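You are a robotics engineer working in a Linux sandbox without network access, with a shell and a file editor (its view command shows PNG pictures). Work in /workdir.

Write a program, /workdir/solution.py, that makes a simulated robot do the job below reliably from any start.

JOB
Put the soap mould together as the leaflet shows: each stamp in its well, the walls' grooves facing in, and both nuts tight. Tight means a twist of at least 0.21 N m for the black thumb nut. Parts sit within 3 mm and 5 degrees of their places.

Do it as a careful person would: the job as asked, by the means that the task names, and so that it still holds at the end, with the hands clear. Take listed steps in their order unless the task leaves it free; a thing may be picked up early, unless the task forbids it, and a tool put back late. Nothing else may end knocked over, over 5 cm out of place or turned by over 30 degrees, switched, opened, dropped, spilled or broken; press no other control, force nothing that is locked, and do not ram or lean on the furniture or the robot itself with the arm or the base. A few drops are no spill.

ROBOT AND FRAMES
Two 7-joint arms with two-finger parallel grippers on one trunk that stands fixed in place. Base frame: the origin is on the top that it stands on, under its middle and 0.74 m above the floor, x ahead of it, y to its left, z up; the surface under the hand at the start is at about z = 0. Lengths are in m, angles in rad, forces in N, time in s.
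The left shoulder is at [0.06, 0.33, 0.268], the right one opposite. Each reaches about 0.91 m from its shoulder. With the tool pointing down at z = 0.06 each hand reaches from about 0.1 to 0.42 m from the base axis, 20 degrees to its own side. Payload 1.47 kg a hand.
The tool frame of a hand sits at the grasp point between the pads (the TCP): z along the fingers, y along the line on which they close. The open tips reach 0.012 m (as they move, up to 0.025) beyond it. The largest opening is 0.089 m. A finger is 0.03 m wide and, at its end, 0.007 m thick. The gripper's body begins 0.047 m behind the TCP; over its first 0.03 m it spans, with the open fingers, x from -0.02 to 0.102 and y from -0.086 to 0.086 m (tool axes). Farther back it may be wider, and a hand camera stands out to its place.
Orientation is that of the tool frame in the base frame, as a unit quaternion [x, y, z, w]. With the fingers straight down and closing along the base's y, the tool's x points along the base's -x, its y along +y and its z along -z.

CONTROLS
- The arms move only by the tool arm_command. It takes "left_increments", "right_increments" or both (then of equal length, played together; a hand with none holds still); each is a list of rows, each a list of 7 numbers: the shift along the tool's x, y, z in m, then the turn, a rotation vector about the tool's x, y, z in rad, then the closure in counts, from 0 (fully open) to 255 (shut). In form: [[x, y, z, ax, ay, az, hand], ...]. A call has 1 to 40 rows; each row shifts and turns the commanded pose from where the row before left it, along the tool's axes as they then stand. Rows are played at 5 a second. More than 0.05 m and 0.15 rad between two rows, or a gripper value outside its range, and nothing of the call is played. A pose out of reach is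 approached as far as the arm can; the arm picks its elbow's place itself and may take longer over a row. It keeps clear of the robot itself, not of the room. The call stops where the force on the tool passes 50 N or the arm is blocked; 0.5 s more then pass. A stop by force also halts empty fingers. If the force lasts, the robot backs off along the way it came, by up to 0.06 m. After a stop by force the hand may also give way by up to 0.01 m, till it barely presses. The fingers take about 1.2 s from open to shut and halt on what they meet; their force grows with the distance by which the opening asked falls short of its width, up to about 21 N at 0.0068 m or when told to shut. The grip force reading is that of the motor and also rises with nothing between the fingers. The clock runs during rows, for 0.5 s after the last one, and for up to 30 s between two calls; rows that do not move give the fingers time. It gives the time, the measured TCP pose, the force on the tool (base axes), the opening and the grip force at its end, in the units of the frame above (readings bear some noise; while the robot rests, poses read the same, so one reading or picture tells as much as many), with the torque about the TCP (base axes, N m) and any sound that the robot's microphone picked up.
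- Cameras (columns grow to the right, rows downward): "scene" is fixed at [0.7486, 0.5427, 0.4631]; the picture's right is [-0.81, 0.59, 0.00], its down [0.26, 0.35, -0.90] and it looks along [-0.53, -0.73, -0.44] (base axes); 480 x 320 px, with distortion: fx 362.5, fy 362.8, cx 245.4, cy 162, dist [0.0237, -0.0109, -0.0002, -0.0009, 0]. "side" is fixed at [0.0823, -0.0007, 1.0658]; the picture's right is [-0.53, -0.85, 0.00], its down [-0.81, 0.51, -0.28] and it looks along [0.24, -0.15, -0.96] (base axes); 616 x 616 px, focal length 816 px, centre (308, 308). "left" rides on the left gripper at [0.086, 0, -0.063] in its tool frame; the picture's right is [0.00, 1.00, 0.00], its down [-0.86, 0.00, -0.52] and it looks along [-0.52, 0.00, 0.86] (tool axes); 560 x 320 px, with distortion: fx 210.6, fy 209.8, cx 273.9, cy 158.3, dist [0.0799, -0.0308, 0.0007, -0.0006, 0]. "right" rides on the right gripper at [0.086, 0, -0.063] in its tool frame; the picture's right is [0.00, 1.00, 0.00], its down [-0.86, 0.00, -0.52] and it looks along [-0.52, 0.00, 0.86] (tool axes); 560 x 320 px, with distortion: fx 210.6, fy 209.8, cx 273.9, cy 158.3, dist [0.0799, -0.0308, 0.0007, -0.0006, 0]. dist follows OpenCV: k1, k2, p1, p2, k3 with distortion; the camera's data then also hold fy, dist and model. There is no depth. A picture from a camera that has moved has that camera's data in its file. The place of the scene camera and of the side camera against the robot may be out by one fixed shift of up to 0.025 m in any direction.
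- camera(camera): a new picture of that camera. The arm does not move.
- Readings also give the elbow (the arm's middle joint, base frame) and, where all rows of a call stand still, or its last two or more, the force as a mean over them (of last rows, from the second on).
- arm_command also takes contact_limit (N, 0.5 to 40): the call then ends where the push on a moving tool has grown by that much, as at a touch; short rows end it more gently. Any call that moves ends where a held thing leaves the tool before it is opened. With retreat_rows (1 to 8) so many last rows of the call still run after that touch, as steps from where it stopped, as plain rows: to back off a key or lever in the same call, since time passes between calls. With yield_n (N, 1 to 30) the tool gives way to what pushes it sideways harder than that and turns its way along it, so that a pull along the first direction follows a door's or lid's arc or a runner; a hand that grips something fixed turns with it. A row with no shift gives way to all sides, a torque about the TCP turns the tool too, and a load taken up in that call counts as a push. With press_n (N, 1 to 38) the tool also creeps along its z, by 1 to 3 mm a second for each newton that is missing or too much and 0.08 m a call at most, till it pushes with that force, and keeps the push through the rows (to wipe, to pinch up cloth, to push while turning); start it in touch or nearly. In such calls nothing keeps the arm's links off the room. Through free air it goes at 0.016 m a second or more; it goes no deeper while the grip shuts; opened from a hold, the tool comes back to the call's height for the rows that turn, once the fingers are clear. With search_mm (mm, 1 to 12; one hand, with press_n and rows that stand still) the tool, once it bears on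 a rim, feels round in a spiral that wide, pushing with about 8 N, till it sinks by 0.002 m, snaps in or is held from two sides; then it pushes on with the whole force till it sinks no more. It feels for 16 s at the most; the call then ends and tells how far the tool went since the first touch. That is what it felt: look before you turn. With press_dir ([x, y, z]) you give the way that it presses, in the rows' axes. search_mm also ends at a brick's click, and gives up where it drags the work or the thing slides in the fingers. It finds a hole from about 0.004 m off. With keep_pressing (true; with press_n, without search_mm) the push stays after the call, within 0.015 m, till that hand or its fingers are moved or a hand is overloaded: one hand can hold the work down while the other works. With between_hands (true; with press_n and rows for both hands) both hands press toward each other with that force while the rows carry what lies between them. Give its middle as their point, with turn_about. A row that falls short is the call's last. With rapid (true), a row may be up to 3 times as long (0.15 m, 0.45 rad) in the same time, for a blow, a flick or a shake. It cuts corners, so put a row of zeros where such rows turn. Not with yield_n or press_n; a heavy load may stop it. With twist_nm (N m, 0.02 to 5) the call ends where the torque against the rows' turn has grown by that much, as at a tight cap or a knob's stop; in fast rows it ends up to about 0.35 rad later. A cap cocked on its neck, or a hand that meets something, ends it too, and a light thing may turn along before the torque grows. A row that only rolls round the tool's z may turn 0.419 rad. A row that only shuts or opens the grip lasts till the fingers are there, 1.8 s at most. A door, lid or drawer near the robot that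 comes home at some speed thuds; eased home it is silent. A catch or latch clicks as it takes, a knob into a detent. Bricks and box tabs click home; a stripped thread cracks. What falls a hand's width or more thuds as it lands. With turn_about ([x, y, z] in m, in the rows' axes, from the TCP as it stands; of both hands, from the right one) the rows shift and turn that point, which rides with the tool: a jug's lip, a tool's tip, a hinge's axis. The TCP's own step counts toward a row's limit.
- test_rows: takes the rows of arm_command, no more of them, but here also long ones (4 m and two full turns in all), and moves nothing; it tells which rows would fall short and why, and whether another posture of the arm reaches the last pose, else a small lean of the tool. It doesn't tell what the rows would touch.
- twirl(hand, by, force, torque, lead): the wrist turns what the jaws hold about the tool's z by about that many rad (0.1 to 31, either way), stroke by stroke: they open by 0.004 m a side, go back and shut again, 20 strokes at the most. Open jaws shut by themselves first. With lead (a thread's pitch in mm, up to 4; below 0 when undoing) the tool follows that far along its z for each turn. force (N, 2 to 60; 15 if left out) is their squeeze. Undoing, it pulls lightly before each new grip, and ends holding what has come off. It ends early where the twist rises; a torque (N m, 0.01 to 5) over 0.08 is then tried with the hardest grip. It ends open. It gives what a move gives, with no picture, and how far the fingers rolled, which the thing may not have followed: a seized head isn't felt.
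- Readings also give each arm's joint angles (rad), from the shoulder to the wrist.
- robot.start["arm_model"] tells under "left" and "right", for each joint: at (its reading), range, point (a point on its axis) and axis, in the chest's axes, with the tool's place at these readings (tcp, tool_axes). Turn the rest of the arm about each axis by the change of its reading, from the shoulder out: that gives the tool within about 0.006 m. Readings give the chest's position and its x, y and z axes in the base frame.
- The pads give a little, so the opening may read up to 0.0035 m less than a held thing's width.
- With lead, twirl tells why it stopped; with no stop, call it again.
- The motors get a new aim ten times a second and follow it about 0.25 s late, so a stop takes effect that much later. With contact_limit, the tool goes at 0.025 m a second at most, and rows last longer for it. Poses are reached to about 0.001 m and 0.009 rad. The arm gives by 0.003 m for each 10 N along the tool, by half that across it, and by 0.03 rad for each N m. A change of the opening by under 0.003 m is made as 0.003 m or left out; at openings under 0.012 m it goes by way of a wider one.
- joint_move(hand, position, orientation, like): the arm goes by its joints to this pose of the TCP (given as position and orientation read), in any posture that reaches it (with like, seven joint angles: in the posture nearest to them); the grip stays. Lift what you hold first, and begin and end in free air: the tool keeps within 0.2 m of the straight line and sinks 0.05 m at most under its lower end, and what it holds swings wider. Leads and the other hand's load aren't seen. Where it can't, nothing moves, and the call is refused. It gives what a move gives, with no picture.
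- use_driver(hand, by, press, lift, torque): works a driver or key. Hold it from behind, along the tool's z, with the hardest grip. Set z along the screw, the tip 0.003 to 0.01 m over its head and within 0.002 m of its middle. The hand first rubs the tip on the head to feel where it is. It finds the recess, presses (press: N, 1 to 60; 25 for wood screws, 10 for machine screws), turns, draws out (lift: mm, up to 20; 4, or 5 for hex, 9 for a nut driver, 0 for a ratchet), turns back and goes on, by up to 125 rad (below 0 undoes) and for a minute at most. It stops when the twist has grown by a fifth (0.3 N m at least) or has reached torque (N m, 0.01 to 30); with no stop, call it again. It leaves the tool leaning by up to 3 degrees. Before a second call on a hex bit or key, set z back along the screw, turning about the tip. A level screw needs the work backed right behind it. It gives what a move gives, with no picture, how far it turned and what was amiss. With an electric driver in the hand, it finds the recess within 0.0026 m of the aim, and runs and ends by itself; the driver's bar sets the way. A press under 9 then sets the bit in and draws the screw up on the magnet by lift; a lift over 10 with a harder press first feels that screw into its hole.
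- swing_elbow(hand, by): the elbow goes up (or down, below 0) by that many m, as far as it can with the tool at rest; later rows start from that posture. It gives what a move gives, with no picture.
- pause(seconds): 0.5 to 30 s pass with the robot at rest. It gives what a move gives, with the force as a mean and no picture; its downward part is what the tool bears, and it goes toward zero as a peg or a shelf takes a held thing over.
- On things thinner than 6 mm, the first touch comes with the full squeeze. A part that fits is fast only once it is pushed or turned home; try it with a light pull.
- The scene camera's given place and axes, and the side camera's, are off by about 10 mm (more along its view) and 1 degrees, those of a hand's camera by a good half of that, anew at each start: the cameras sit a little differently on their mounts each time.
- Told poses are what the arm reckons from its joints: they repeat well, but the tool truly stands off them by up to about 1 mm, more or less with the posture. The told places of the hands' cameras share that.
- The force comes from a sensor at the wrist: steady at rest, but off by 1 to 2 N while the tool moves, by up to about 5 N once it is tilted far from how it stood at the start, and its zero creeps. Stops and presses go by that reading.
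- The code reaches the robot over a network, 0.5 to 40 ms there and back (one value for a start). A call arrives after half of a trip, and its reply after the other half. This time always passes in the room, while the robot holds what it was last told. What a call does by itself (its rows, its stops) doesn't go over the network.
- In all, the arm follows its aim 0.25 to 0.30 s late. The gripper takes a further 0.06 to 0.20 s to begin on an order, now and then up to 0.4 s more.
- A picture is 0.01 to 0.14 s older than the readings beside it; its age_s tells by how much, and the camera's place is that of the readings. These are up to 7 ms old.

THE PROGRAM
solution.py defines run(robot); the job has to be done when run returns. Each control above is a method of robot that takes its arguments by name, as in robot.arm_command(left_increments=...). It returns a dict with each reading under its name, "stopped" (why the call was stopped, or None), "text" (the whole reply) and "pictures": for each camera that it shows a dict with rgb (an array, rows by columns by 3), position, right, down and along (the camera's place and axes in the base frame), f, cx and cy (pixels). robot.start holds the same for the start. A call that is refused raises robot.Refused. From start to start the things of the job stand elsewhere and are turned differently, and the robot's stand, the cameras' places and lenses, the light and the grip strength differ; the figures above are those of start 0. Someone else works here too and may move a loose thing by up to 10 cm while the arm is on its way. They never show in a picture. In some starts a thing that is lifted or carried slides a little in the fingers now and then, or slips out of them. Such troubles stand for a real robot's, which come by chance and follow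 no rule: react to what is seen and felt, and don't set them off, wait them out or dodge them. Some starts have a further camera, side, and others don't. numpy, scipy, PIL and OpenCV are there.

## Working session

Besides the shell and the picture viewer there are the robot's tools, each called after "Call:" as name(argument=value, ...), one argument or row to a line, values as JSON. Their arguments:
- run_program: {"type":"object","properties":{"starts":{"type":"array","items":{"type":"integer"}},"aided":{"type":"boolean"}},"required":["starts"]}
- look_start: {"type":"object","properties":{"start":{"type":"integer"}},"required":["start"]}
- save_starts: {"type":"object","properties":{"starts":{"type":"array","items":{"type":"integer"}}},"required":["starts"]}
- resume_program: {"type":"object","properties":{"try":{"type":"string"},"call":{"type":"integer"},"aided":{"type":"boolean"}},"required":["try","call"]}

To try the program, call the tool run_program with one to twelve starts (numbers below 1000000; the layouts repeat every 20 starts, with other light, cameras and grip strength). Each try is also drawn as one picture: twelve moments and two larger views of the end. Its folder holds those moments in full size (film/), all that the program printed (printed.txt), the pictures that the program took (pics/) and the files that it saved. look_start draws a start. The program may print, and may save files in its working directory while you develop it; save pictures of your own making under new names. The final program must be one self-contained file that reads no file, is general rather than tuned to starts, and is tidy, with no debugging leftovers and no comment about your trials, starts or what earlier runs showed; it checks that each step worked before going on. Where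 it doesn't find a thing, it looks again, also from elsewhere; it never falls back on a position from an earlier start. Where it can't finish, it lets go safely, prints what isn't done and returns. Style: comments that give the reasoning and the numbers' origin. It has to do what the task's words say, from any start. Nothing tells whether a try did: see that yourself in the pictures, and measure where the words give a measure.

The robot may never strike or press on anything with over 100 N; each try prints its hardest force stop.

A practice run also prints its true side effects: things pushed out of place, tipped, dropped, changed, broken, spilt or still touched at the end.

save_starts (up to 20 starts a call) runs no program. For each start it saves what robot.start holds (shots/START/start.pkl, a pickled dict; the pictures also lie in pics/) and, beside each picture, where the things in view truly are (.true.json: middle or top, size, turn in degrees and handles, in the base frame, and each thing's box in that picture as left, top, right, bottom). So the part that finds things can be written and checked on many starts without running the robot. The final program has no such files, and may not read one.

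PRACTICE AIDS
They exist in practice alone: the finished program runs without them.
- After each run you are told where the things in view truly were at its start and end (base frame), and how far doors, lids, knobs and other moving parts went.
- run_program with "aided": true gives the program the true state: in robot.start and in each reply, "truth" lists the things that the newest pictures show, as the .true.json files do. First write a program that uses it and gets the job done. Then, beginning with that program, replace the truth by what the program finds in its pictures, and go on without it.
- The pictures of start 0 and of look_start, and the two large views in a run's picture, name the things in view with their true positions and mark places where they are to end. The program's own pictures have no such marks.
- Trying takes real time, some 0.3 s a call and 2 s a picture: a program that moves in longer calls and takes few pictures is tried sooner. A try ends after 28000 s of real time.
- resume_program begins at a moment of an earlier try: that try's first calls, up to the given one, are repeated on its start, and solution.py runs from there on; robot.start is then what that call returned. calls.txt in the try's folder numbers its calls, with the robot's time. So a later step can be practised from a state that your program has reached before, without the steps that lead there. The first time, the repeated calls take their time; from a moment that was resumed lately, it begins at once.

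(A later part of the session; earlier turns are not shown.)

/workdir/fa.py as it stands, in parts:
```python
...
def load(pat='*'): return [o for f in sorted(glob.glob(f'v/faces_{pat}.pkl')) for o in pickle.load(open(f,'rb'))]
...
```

View /workdir/v/b.png

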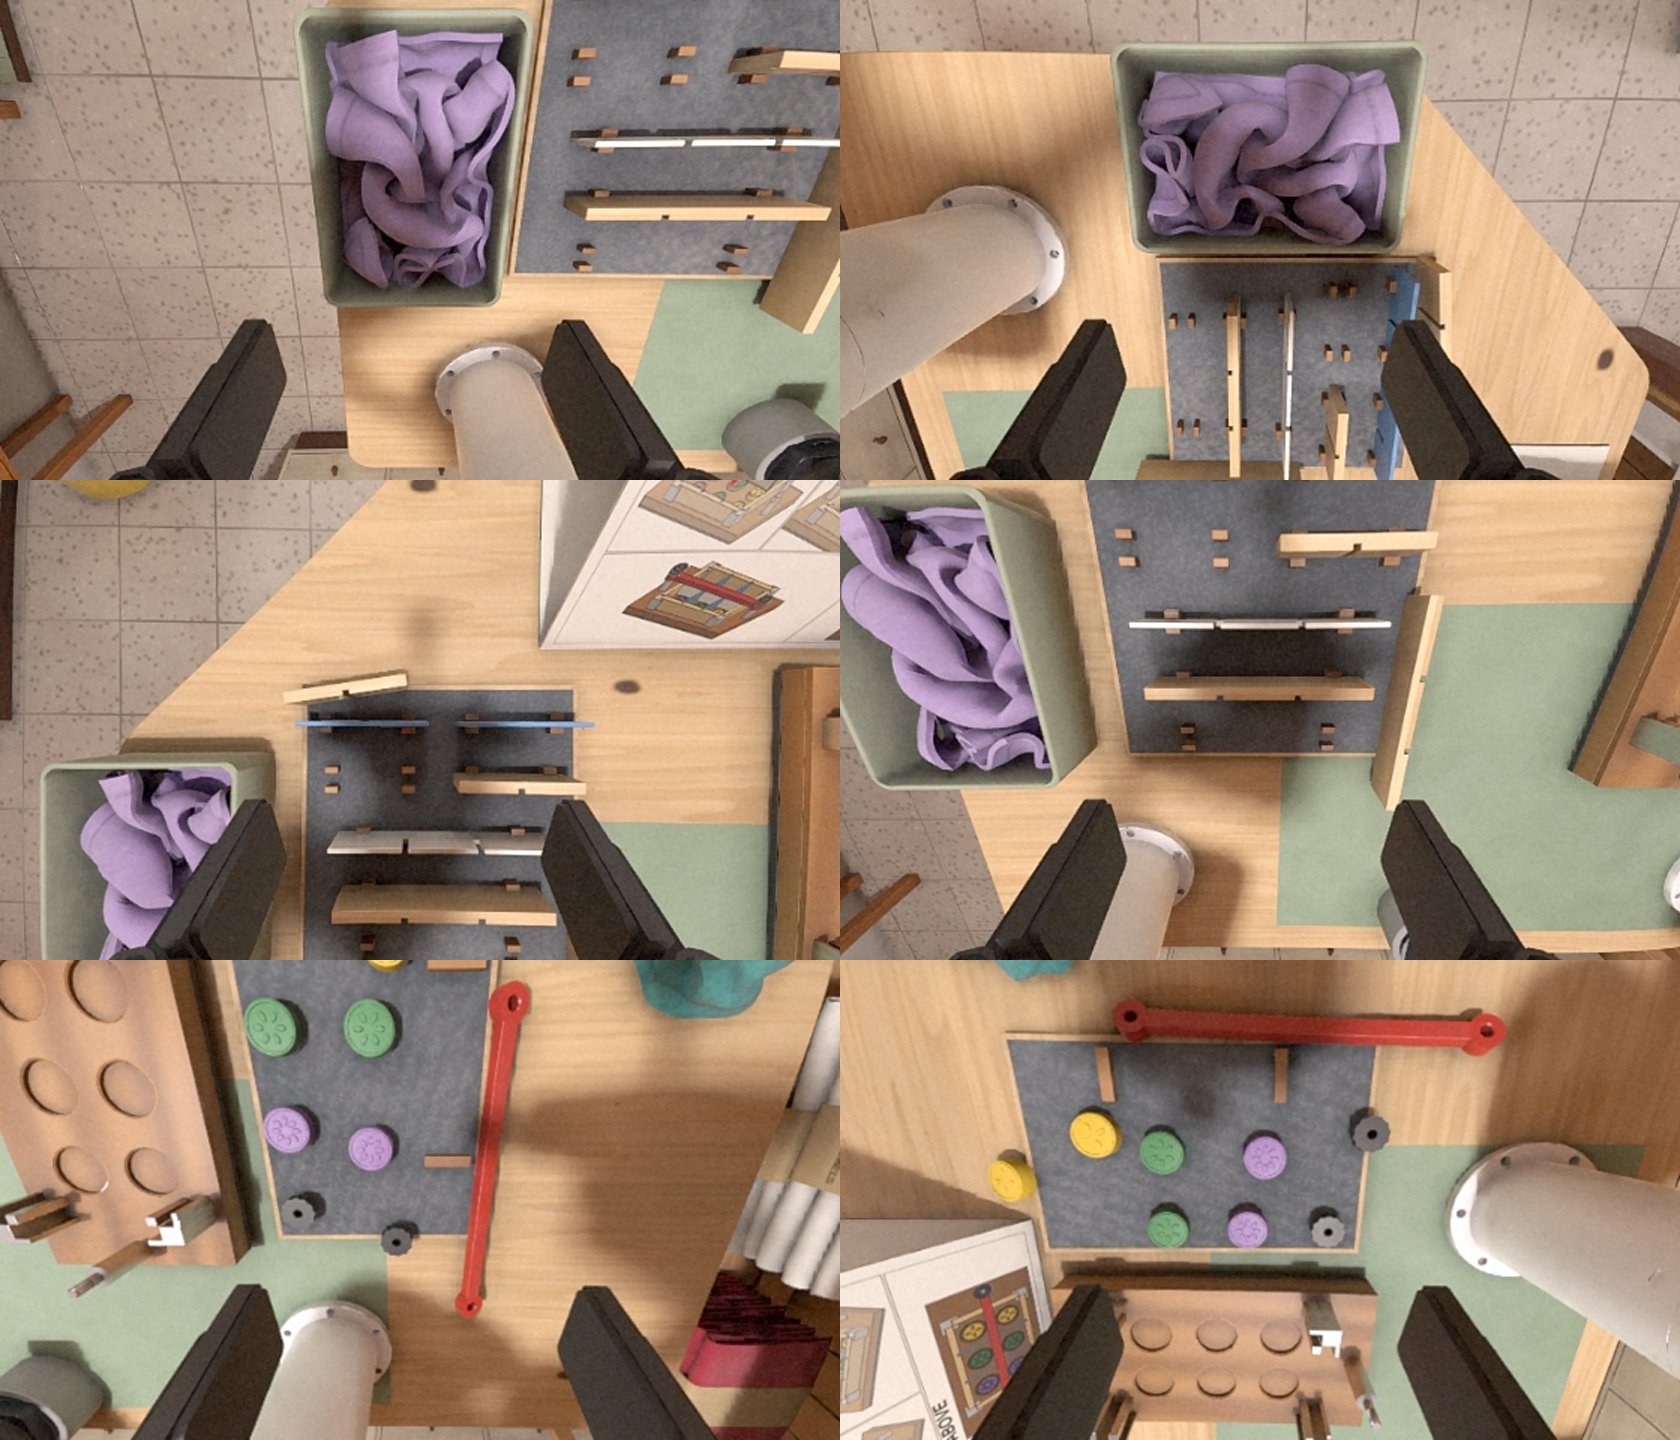

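```bash
cd /workdir; grep -n -i "left\b" solution.py | grep -i "#\|\"\"\"" | head -20; grep -n "def find_base" -A60 solution.py | head -130; python - <<'E'
import json,glob
for n in range(20):
    for f in sorted(glob.glob(f'/workdir/shots/{n}/**/*.true.json',recursive=True)):
        t=json.load(open(f))
        t=t if isinstance(t,list) else t.get('things',t)
        b=[x for x in t if 'base' in x.get('name','')]
        if b: print(n,{k:v for k,v in b[0].items() if k!='box'}); break
E
```

```text
394:# The leaflet has the lavender stamps on the left, the pine in the middle and the honey on the right.
1113:    """The joints of one arm. Left to itself, the arm swings its elbow out as the tool turns and
1392:    """Where a part is to be taken or left: the poses it may have there and what stands around.
2061:        """The holds from which a hand can twirl a nut that is 'left' above its seat."""
2076:        """Runs a nut down the thread that is left; gives the hand that did it and whether the twist was reached."""
2164:        # An earlier attempt may have left it in place after all, or part of the way down its thread.
656:def find_base(views, area=TABLE):
657-    """The best fit of the base in any one view. A camera not yet calibrated is off by some 7 mm along
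658-    its view, so the base may seem to stand higher or lower; over three times that is allowed for."""
659-    points, tangents, weights = BASE.outline(np.eye(4))
660-    starts = []
661-    for view, lift in itertools.product(views, np.arange(-24, 25, 8) * MM):
662-        plan = Plan([view], shift(z=BASE_TOP + lift), area, 4 * MM)
663-        score, yaws = plan.match((points, tangents, np.ones_like(weights)), np.arange(0, 180, 3) * DEG)
664-        starts += [(score, view, pose) for score, pose in plan.peaks(score, yaws, 0.1, 2)]
665-    fits = [fit([view], BASE, pose, [8 * MM] * 3 + [1 * DEG] * 3, (5, 4, 3, 2, 1.5))
666-            for _, view, pose in sorted(starts, key=lambda start: -start[0])[:8 + 2 * len(views)]]
667-    return max(fits, key=lambda found: found.support * min(found.count, 200), default=None)
668-
669-
670-def calibrate(hand, views, base):
671-    """Fits a hand's camera mount to the base; gives the base's fit.
672-
673-    A fit only draws in edges that are a few pixels off. So the base is first found in each view by
674-    itself, and the fit to all of them starts from the mount that makes these finds agree.
675-    """
676-    corners, sights = BASE.boxes[-1].corners(), []
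677-    for view in views:
678-        found = find_base([view], np.add.outer(base[:2, 3], [-0.19, 0.19]))
679-        if found and found.support > SURE:
680-            pose = found.pose @ turn(EZ, np.pi * (found.pose[:3, 0] @ base[:3, 0] < 0))
681-            sights.append((view, apply(inv(view.pose) @ pose, corners)))
682-
683-    def poses(unknown):
684-        return step(unknown[:6] * MOUNT_SPREAD), levelled(base, BASE_TOP) @ step(unknown[6:] * LEVEL)
685-
686-    def errors(unknown):
687-        mount, pose = poses(unknown)
688-        return np.concatenate([unknown] + [(apply(inv(view.told @ mount) @ pose, corners) - seen).ravel() / (2 * MM)
689-                                           for view, seen in sights])
690-
691-    hand.mount, pose = poses(optimize.least_squares(errors, np.zeros(12), loss="cauchy").x)
692-    for _ in range(2):
693-        found = fit(views, BASE, levelled(pose, BASE_TOP), LEVEL, (6, 4, 3, 2, 1.5, 1.5), mount_of=hand)
694-        pose = found.pose
695-    return found
696-
697-
698-def find_leaflet(views):
699-    """The leaflet's pose, or None. It leans back by 30 degrees somewhere ahead of the base."""
700-    starts = []
701-    for foot in np.arange(0.38, 0.62, 0.008):
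702-        plan = Plan(views, shift(foot) @ LEAFLET_SLOPE, [(-0.02, 0.32), (-0.55, 0.45)], 4 * MM)
703-        starts += plan.peaks(*plan.match(LEAFLET.outline(np.eye(4)), np.arange(-8, 9, 2) * DEG), 0.15, 1)
704-    fits = [fit(views, LEAFLET, pose, [10 * MM] * 3 + [2 * DEG] * 3)
705-            for _, pose in sorted(starts, key=lambda start: -start[0])[:3]]
706-    best = max(fits, key=lambda found: found.support, default=None)
707-    return best.pose if best and best.support > 0.3 else None
708-
709-
710-def find_fixture(views, shape, height):
711-    """The boxes of something that stands on the table with its outline at a height, if it is to be seen."""
712-    plan = Plan(views, shift(z=height), TABLE, 3 * MM)
713-    starts = plan.peaks(*plan.match(shape.outline(np.eye(4)), np.arange(0, 180, 2) * DEG), 0.15, 3)
714-    fits = [fit(nearest_views(views, pose[:3, 3]), shape, pose @ turn(EZ, half), LEVEL)
715-            for _, pose in starts for half in (0, np.pi)]
716-    best = max(fits, key=lambda found: found.support, default=None)
0 {'name': 'soap mould base', 'centre': [0.367, -0.155, 0.047], 'size': [0.296, 0.152, 0.093], 'yaw': -88.0, 'tilt': 0, 'foot_top_z': [0.0, 0.093]}
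1 {'name': 'soap mould base', 'centre': [0.309, -0.107, 0.047], 'size': [0.296, 0.152, 0.093], 'yaw': -88.0, 'tilt': 0, 'foot_top_z': [0.0, 0.093]}
2 {'name': 'soap mould base', 'centre': [0.31, -0.096, 0.047], 'size': [0.296, 0.152, 0.093], 'yaw': -9.0, 'tilt': 0, 'foot_top_z': [0.0, 0.093]}
3 {'name': 'soap mould base', 'centre': [0.314, 0.044, 0.047], 'size': [0.296, 0.152, 0.093], 'yaw': -95.0, 'tilt': 0, 'foot_top_z': [0.0, 0.093]}
4 {'name': 'soap mould base', 'centre': [0.358, -0.106, 0.047], 'size': [0.296, 0.152, 0.093], 'yaw': -91.0, 'tilt': 0, 'foot_top_z': [0.0, 0.093]}
5 {'name': 'soap mould base', 'centre': [0.355, -0.01, 0.047], 'size': [0.296, 0.152, 0.093], 'yaw': -90.0, 'tilt': 0, 'foot_top_z': [0.0, 0.093]}
6 {'name': 'soap mould base', 'centre': [0.37, -0.01, 0.047], 'size': [0.296, 0.152, 0.093], 'yaw': -92.0, 'tilt': 0, 'foot_top_z': [0.0, 0.093]}
7 {'name': 'soap mould base', 'centre': [0.323, -0.114, 0.047], 'size': [0.296, 0.152, 0.093], 'yaw': 12.0, 'tilt': 0, 'foot_top_z': [0.0, 0.093]}
8 {'name': 'soap mould base', 'centre': [0.316, 0.043, 0.047], 'size': [0.296, 0.152, 0.093], 'yaw': -92.0, 'tilt': 0, 'foot_top_z': [0.0, 0.093]}
9 {'name': 'soap mould base', 'centre': [0.355, -0.01, 0.047], 'size': [0.296, 0.152, 0.093], 'yaw': -90.0, 'tilt': 0, 'foot_top_z': [0.0, 0.093]}
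10 {'name': 'soap mould base', 'centre': [0.257, 0.015, 0.047], 'size': [0.296, 0.152, 0.093], 'yaw': -24.0, 'tilt': 0, 'foot_top_z': [0.0, 0.093]}
11 {'name': 'soap mould base', 'centre': [0.274, -0.112, 0.047], 'size': [0.296, 0.152, 0.093], 'yaw': 179.0, 'tilt': 0, 'foot_top_z': [0.0, 0.093]}
12 {'name': 'soap mould base', 'centre': [0.305, -0.06, 0.047], 'size': [0.296, 0.152, 0.093], 'yaw': -90.0, 'tilt': 0, 'foot_top_z': [0.0, 0.093]}
13 {'name': 'soap mould base', 'centre': [0.37, -0.056, 0.047], 'size': [0.296, 0.152, 0.093], 'yaw': -91.0, 'tilt': 0, 'foot_top_z': [0.0, 0.093]}
14 {'name': 'soap mould base', 'centre': [0.337, -0.185, 0.047], 'size': [0.296, 0.152, 0.093], 'yaw': 179.0, 'tilt': 0, 'foot_top_z': [0.0, 0.093]}
15 {'name': 'soap mould base', 'centre': [0.328, -0.01, 0.047], 'size': [0.296, 0.152, 0.093], 'yaw': -13.0, 'tilt': 0, 'foot_top_z': [0.0, 0.093]}
16 {'name': 'soap mould base', 'centre': [0.281, -0.088, 0.047], 'size': [0.296, 0.152, 0.093], 'yaw': -180.0, 'tilt': 0, 'foot_top_z': [0.0, 0.093]}
17 {'name': 'soap mould base', 'centre': [0.346, -0.139, 0.047], 'size': [0.296, 0.152, 0.093], 'yaw': 179.0, 'tilt': 0, 'foot_top_z': [0.0, 0.093]}
18 {'name': 'soap mould base', 'centre': [0.305, -0.06, 0.047], 'size': [0.296, 0.152, 0.093], 'yaw': -90.0, 'tilt': 0, 'foot_top_z': [0.0, 0.093]}
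19 {'name': 'soap mould base', 'centre': [0.355, -0.11, 0.047], 'size': [0.296, 0.152, 0.093], 'yaw': -90.0, 'tilt': 0, 'foot_top_z': [0.0, 0.093]}
```

```bash
cd /workdir && python - <<'E'
import numpy as np
# order: base, LW, SW, CD, LW, SW, CD, LD, lav, lav, pine, pine, honey, honey, bar, nut  (x, y in mm, yaw)
D={306:"370 -10 -92;428 -12 88;367 -106 -2;372 21 178;313 -7 -92;374 87 178;370 -40 -2;371 -9 -92;400 51;346 54;344 -9;397 -11;395 -73;341 -71;371 -9 88;375 122",
308:"316 43 -92;373 40 88;312 -54 -2;315 12 178;258 45 -92;319 139 178;317 73 -2;316 43 88;291 106;345 103;343 41;289 44;341 -20;287 -19;316 43 88;320 175",
310:"257 14 -24;281 66 156;170 54 -114;229 27 66;234 -38 -24;345 -26 66;286 1 -114;257 14 -25;212 64;190 16;246 -11;268 38;303 -37;324 13;258 14 -24;137 69",
311:"274 -112 179;275 -55 179;370 -114 89;305 -113 89;273 -169 -1;177 -111 -91;243 -112 -91;274 -112 -1;212 -83;211 -137;273 -139;273 -84;335 -139;336 -86;274 -112 -1;406 -114",
313:"370 -56 -91;314 -56 -91;371 40 179;371 -25 0;427 -56 89;370 -152 -1;370 -87 0;371 -56 -90;344 7;398 6;343 -56;398 -56;342 -117;397 -118;371 -56 90;371 76",
315:"328 -10 -13;316 -66 -13;234 11 -103;359 -17 -103;341 45 167;422 -32 77;298 -4 -103;328 -10 -13;274 30;261 -23;322 -37;334 16;383 -50;395 2;329 -10 -13;199 19",
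316:"281 -89 -180;282 -146 0;185 -89 -90;250 -88 -90;281 -32 -180;377 -88 90;312 -89 -90;281 -89 0;343 -62;344 -115;282 -61;281 -116;220 -61;220 -116;282 -89 0;149 -89",
318:"305 -60 -90;248 -61 -90;305 36 -180;305 -29 -180;362 -60 90;306 -157 0;304 -91 1;305 -60 -90;332 1;278 2;278 -60;332 -61;333 -122;278 -122;305 -60 90;305 -192",
319:"355 -110 -90;412 -110 90;355 -14 -180;356 -79 0;298 -110 -90;355 -206 0;355 -142 0;355 -110 -90;382 -49;327 -48;328 -111;382 -111;382 -172;328 -173;355 -110 90;355 -242",
321:"309 -107 -87;252 -109 -88;314 -203 3;310 -138 2;366 -105 92;305 -10 -177;309 -76 2;310 -107 -88;333 -43;280 -45;282 -107;336 -105;339 -167;285 -170;310 -106 92;315 -238",
322:"310 -96 -9;319 -39 171;405 -112 81;341 -102 -99;301 -153 -9;215 -80 -99;280 -91 -99;310 -96 -9;244 -113;253 -59;314 -70;306 -123;376 -80;367 -132;310 -96 -10;440 -117",
334:"337 -185 179;338 -128 179;433 -187 89;306 -185 -91;336 -242 -1;241 -184 -91;368 -185 -91;337 -185 -1;276 -157;275 -211;337 -213;337 -159;399 -213;400 -159;337 -185 -1;469 -188"}
LW=([(0,-57,0),(0,57,180)],360);SW=([(96,0,90),(-96,0,-90)],360);CD=([(31,0,90),(-31,0,90)],180);LD=([(0,0,0)],180)
for s,t in D.items():
    r=[list(map(float,p.split())) for p in t.split(';')];b=r[0];a=np.radians(b[2]);R=np.array([[np.cos(a),np.sin(a)],[-np.sin(a),np.cos(a)]])
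    loc=[R@(np.array(p[:2])-b[:2]) for p in r[1:]];sg=np.sign(loc[7][0])
    W=lambda x:([(x,27,0),(x,-27,0)],0)
    K=[LW,SW,CD,LW,SW,CD,LD,W(62*sg),W(62*sg),W(0),W(0),W(-62*sg),W(-62*sg),LD,([(132,0,0),(-132,0,0)],0)]
    e=[];g=[]
    for (pl,m),l,p in zip(K,loc,r[1:]):
        q=min(pl,key=lambda q:np.hypot(*(l-q[:2])));e.append(np.hypot(*(l-q[:2])))
        if m:g.append(abs((p[2]-b[2]-q[2]+m/2)%m-m/2))
    print(s,'worst %.1f mm, %.0f deg'%(max(e),max(g)))
E
cmp solution.py runs/042_start334/solution.py && echo "solution.py is the file that ran"; grep -n "open(\|pickle\|truth\|imwrite\|^import\|^from" solution.py; grep -n "TWIST\|TIGHT" solution.py; sed -n 2072,2112p solution.py
```

```text
306 worst 1.5 mm, 0 deg
308 worst 1.2 mm, 0 deg
310 worst 1.6 mm, 1 deg
311 worst 1.8 mm, 0 deg
313 worst 1.7 mm, 1 deg
315 worst 1.0 mm, 0 deg
316 worst 1.4 mm, 0 deg
318 worst 1.4 mm, 1 deg
319 worst 1.0 mm, 0 deg
321 worst 1.9 mm, 1 deg
322 worst 1.2 mm, 1 deg
334 worst 1.1 mm, 0 deg
solution.py is the file that ran
8:import itertools
9:from functools import cache
11:import cv2
12:import numpy as np
13:from scipy import fft, optimize
14:from scipy.spatial.transform import Rotation
1793:TWIST, PITCH = 0.3, 1.25    # N m, well over the 0.21 asked for; mm, as an M8 thread has
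2091:            reply = hand.twirl(by=STROKE, lead=PITCH, torque=TWIST)
                cost = abs(postures[1][6]) + 0.05 / room + 6 * swivel + (hand in self.parked)
                yield Hold(hand, None, tools[0], opening, cost, postures[0])

    def tighten(self, seat, left):
        """Runs a nut down the thread that is left; gives the hand that did it and whether the twist was reached."""
        opening = NUT.width + 0.014
        hold = min(self.stroke_starts(seat, left, opening), key=lambda hold: hold.cost, default=None)
        if not hold:
            raise Impasse("no hand can turn a nut on its stud")
        hand, start = hold.hand, hold.tool
        hand.rise()
        hand.open_to(opening)
        self.hover(hold, start)
        if not hand.move(start, pace=0.005, settle=1, contact_limit=4):
            return hand, False
        # 8 mm of thread take 40 rad; half as much again allows for a late bite.
        rolled, tight = 0.0, False
        for _ in range(int(60 / STROKE)):
            hand.move(raised(start, -min(left, rolled * PITCH * MM / (2 * np.pi))))
            reply = hand.twirl(by=STROKE, lead=PITCH, torque=TWIST)
            rolled += reply.get("fingers rolled", 0)
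            if reply["stopped"]:
                tight = "torque asked for" in reply["stopped"]
                break
        self.let_go(hand, opening)
        return hand, tight

    def sits(self, thing, hand, seat, above=0.0):
        """Whether a thing was seen in a seat, or up to so far above it, within the 3 mm and 5 degrees allowed."""
        offs = [inv(self.bases[hand] @ seat) @ thing.pose @ alike for alike in thing.kind.alike]
        return thing.quality > DOUBTFUL and any(
            np.linalg.norm(off[:3, 3] - np.clip(off[2, 3], 0, above) * EZ) < 2.8 * MM
            and min(off[2, 2], 1 if thing.kind.round else off[0, 0]) > np.cos(4.5 * DEG) for off in offs)

    def check(self, hand, kind, seat):
        """Looks from three sides at a part that was let go in a seat; gives it as it is seen."""
        pose = self.bases[hand] @ seat
        hand.move(raised(hand.aim, 0.04), settle=2)
        views = [hand.look()] + self.inspect(hand, pose[:3, 3], 0.19)
        seen = examine(views, kind, pose, [3 * MM] * 3 + [4 * DEG] * 3, self.mould(hand, wells=True), (4, 3, 2, 1.5))
        if seen.quality > DOUBTFUL:
```

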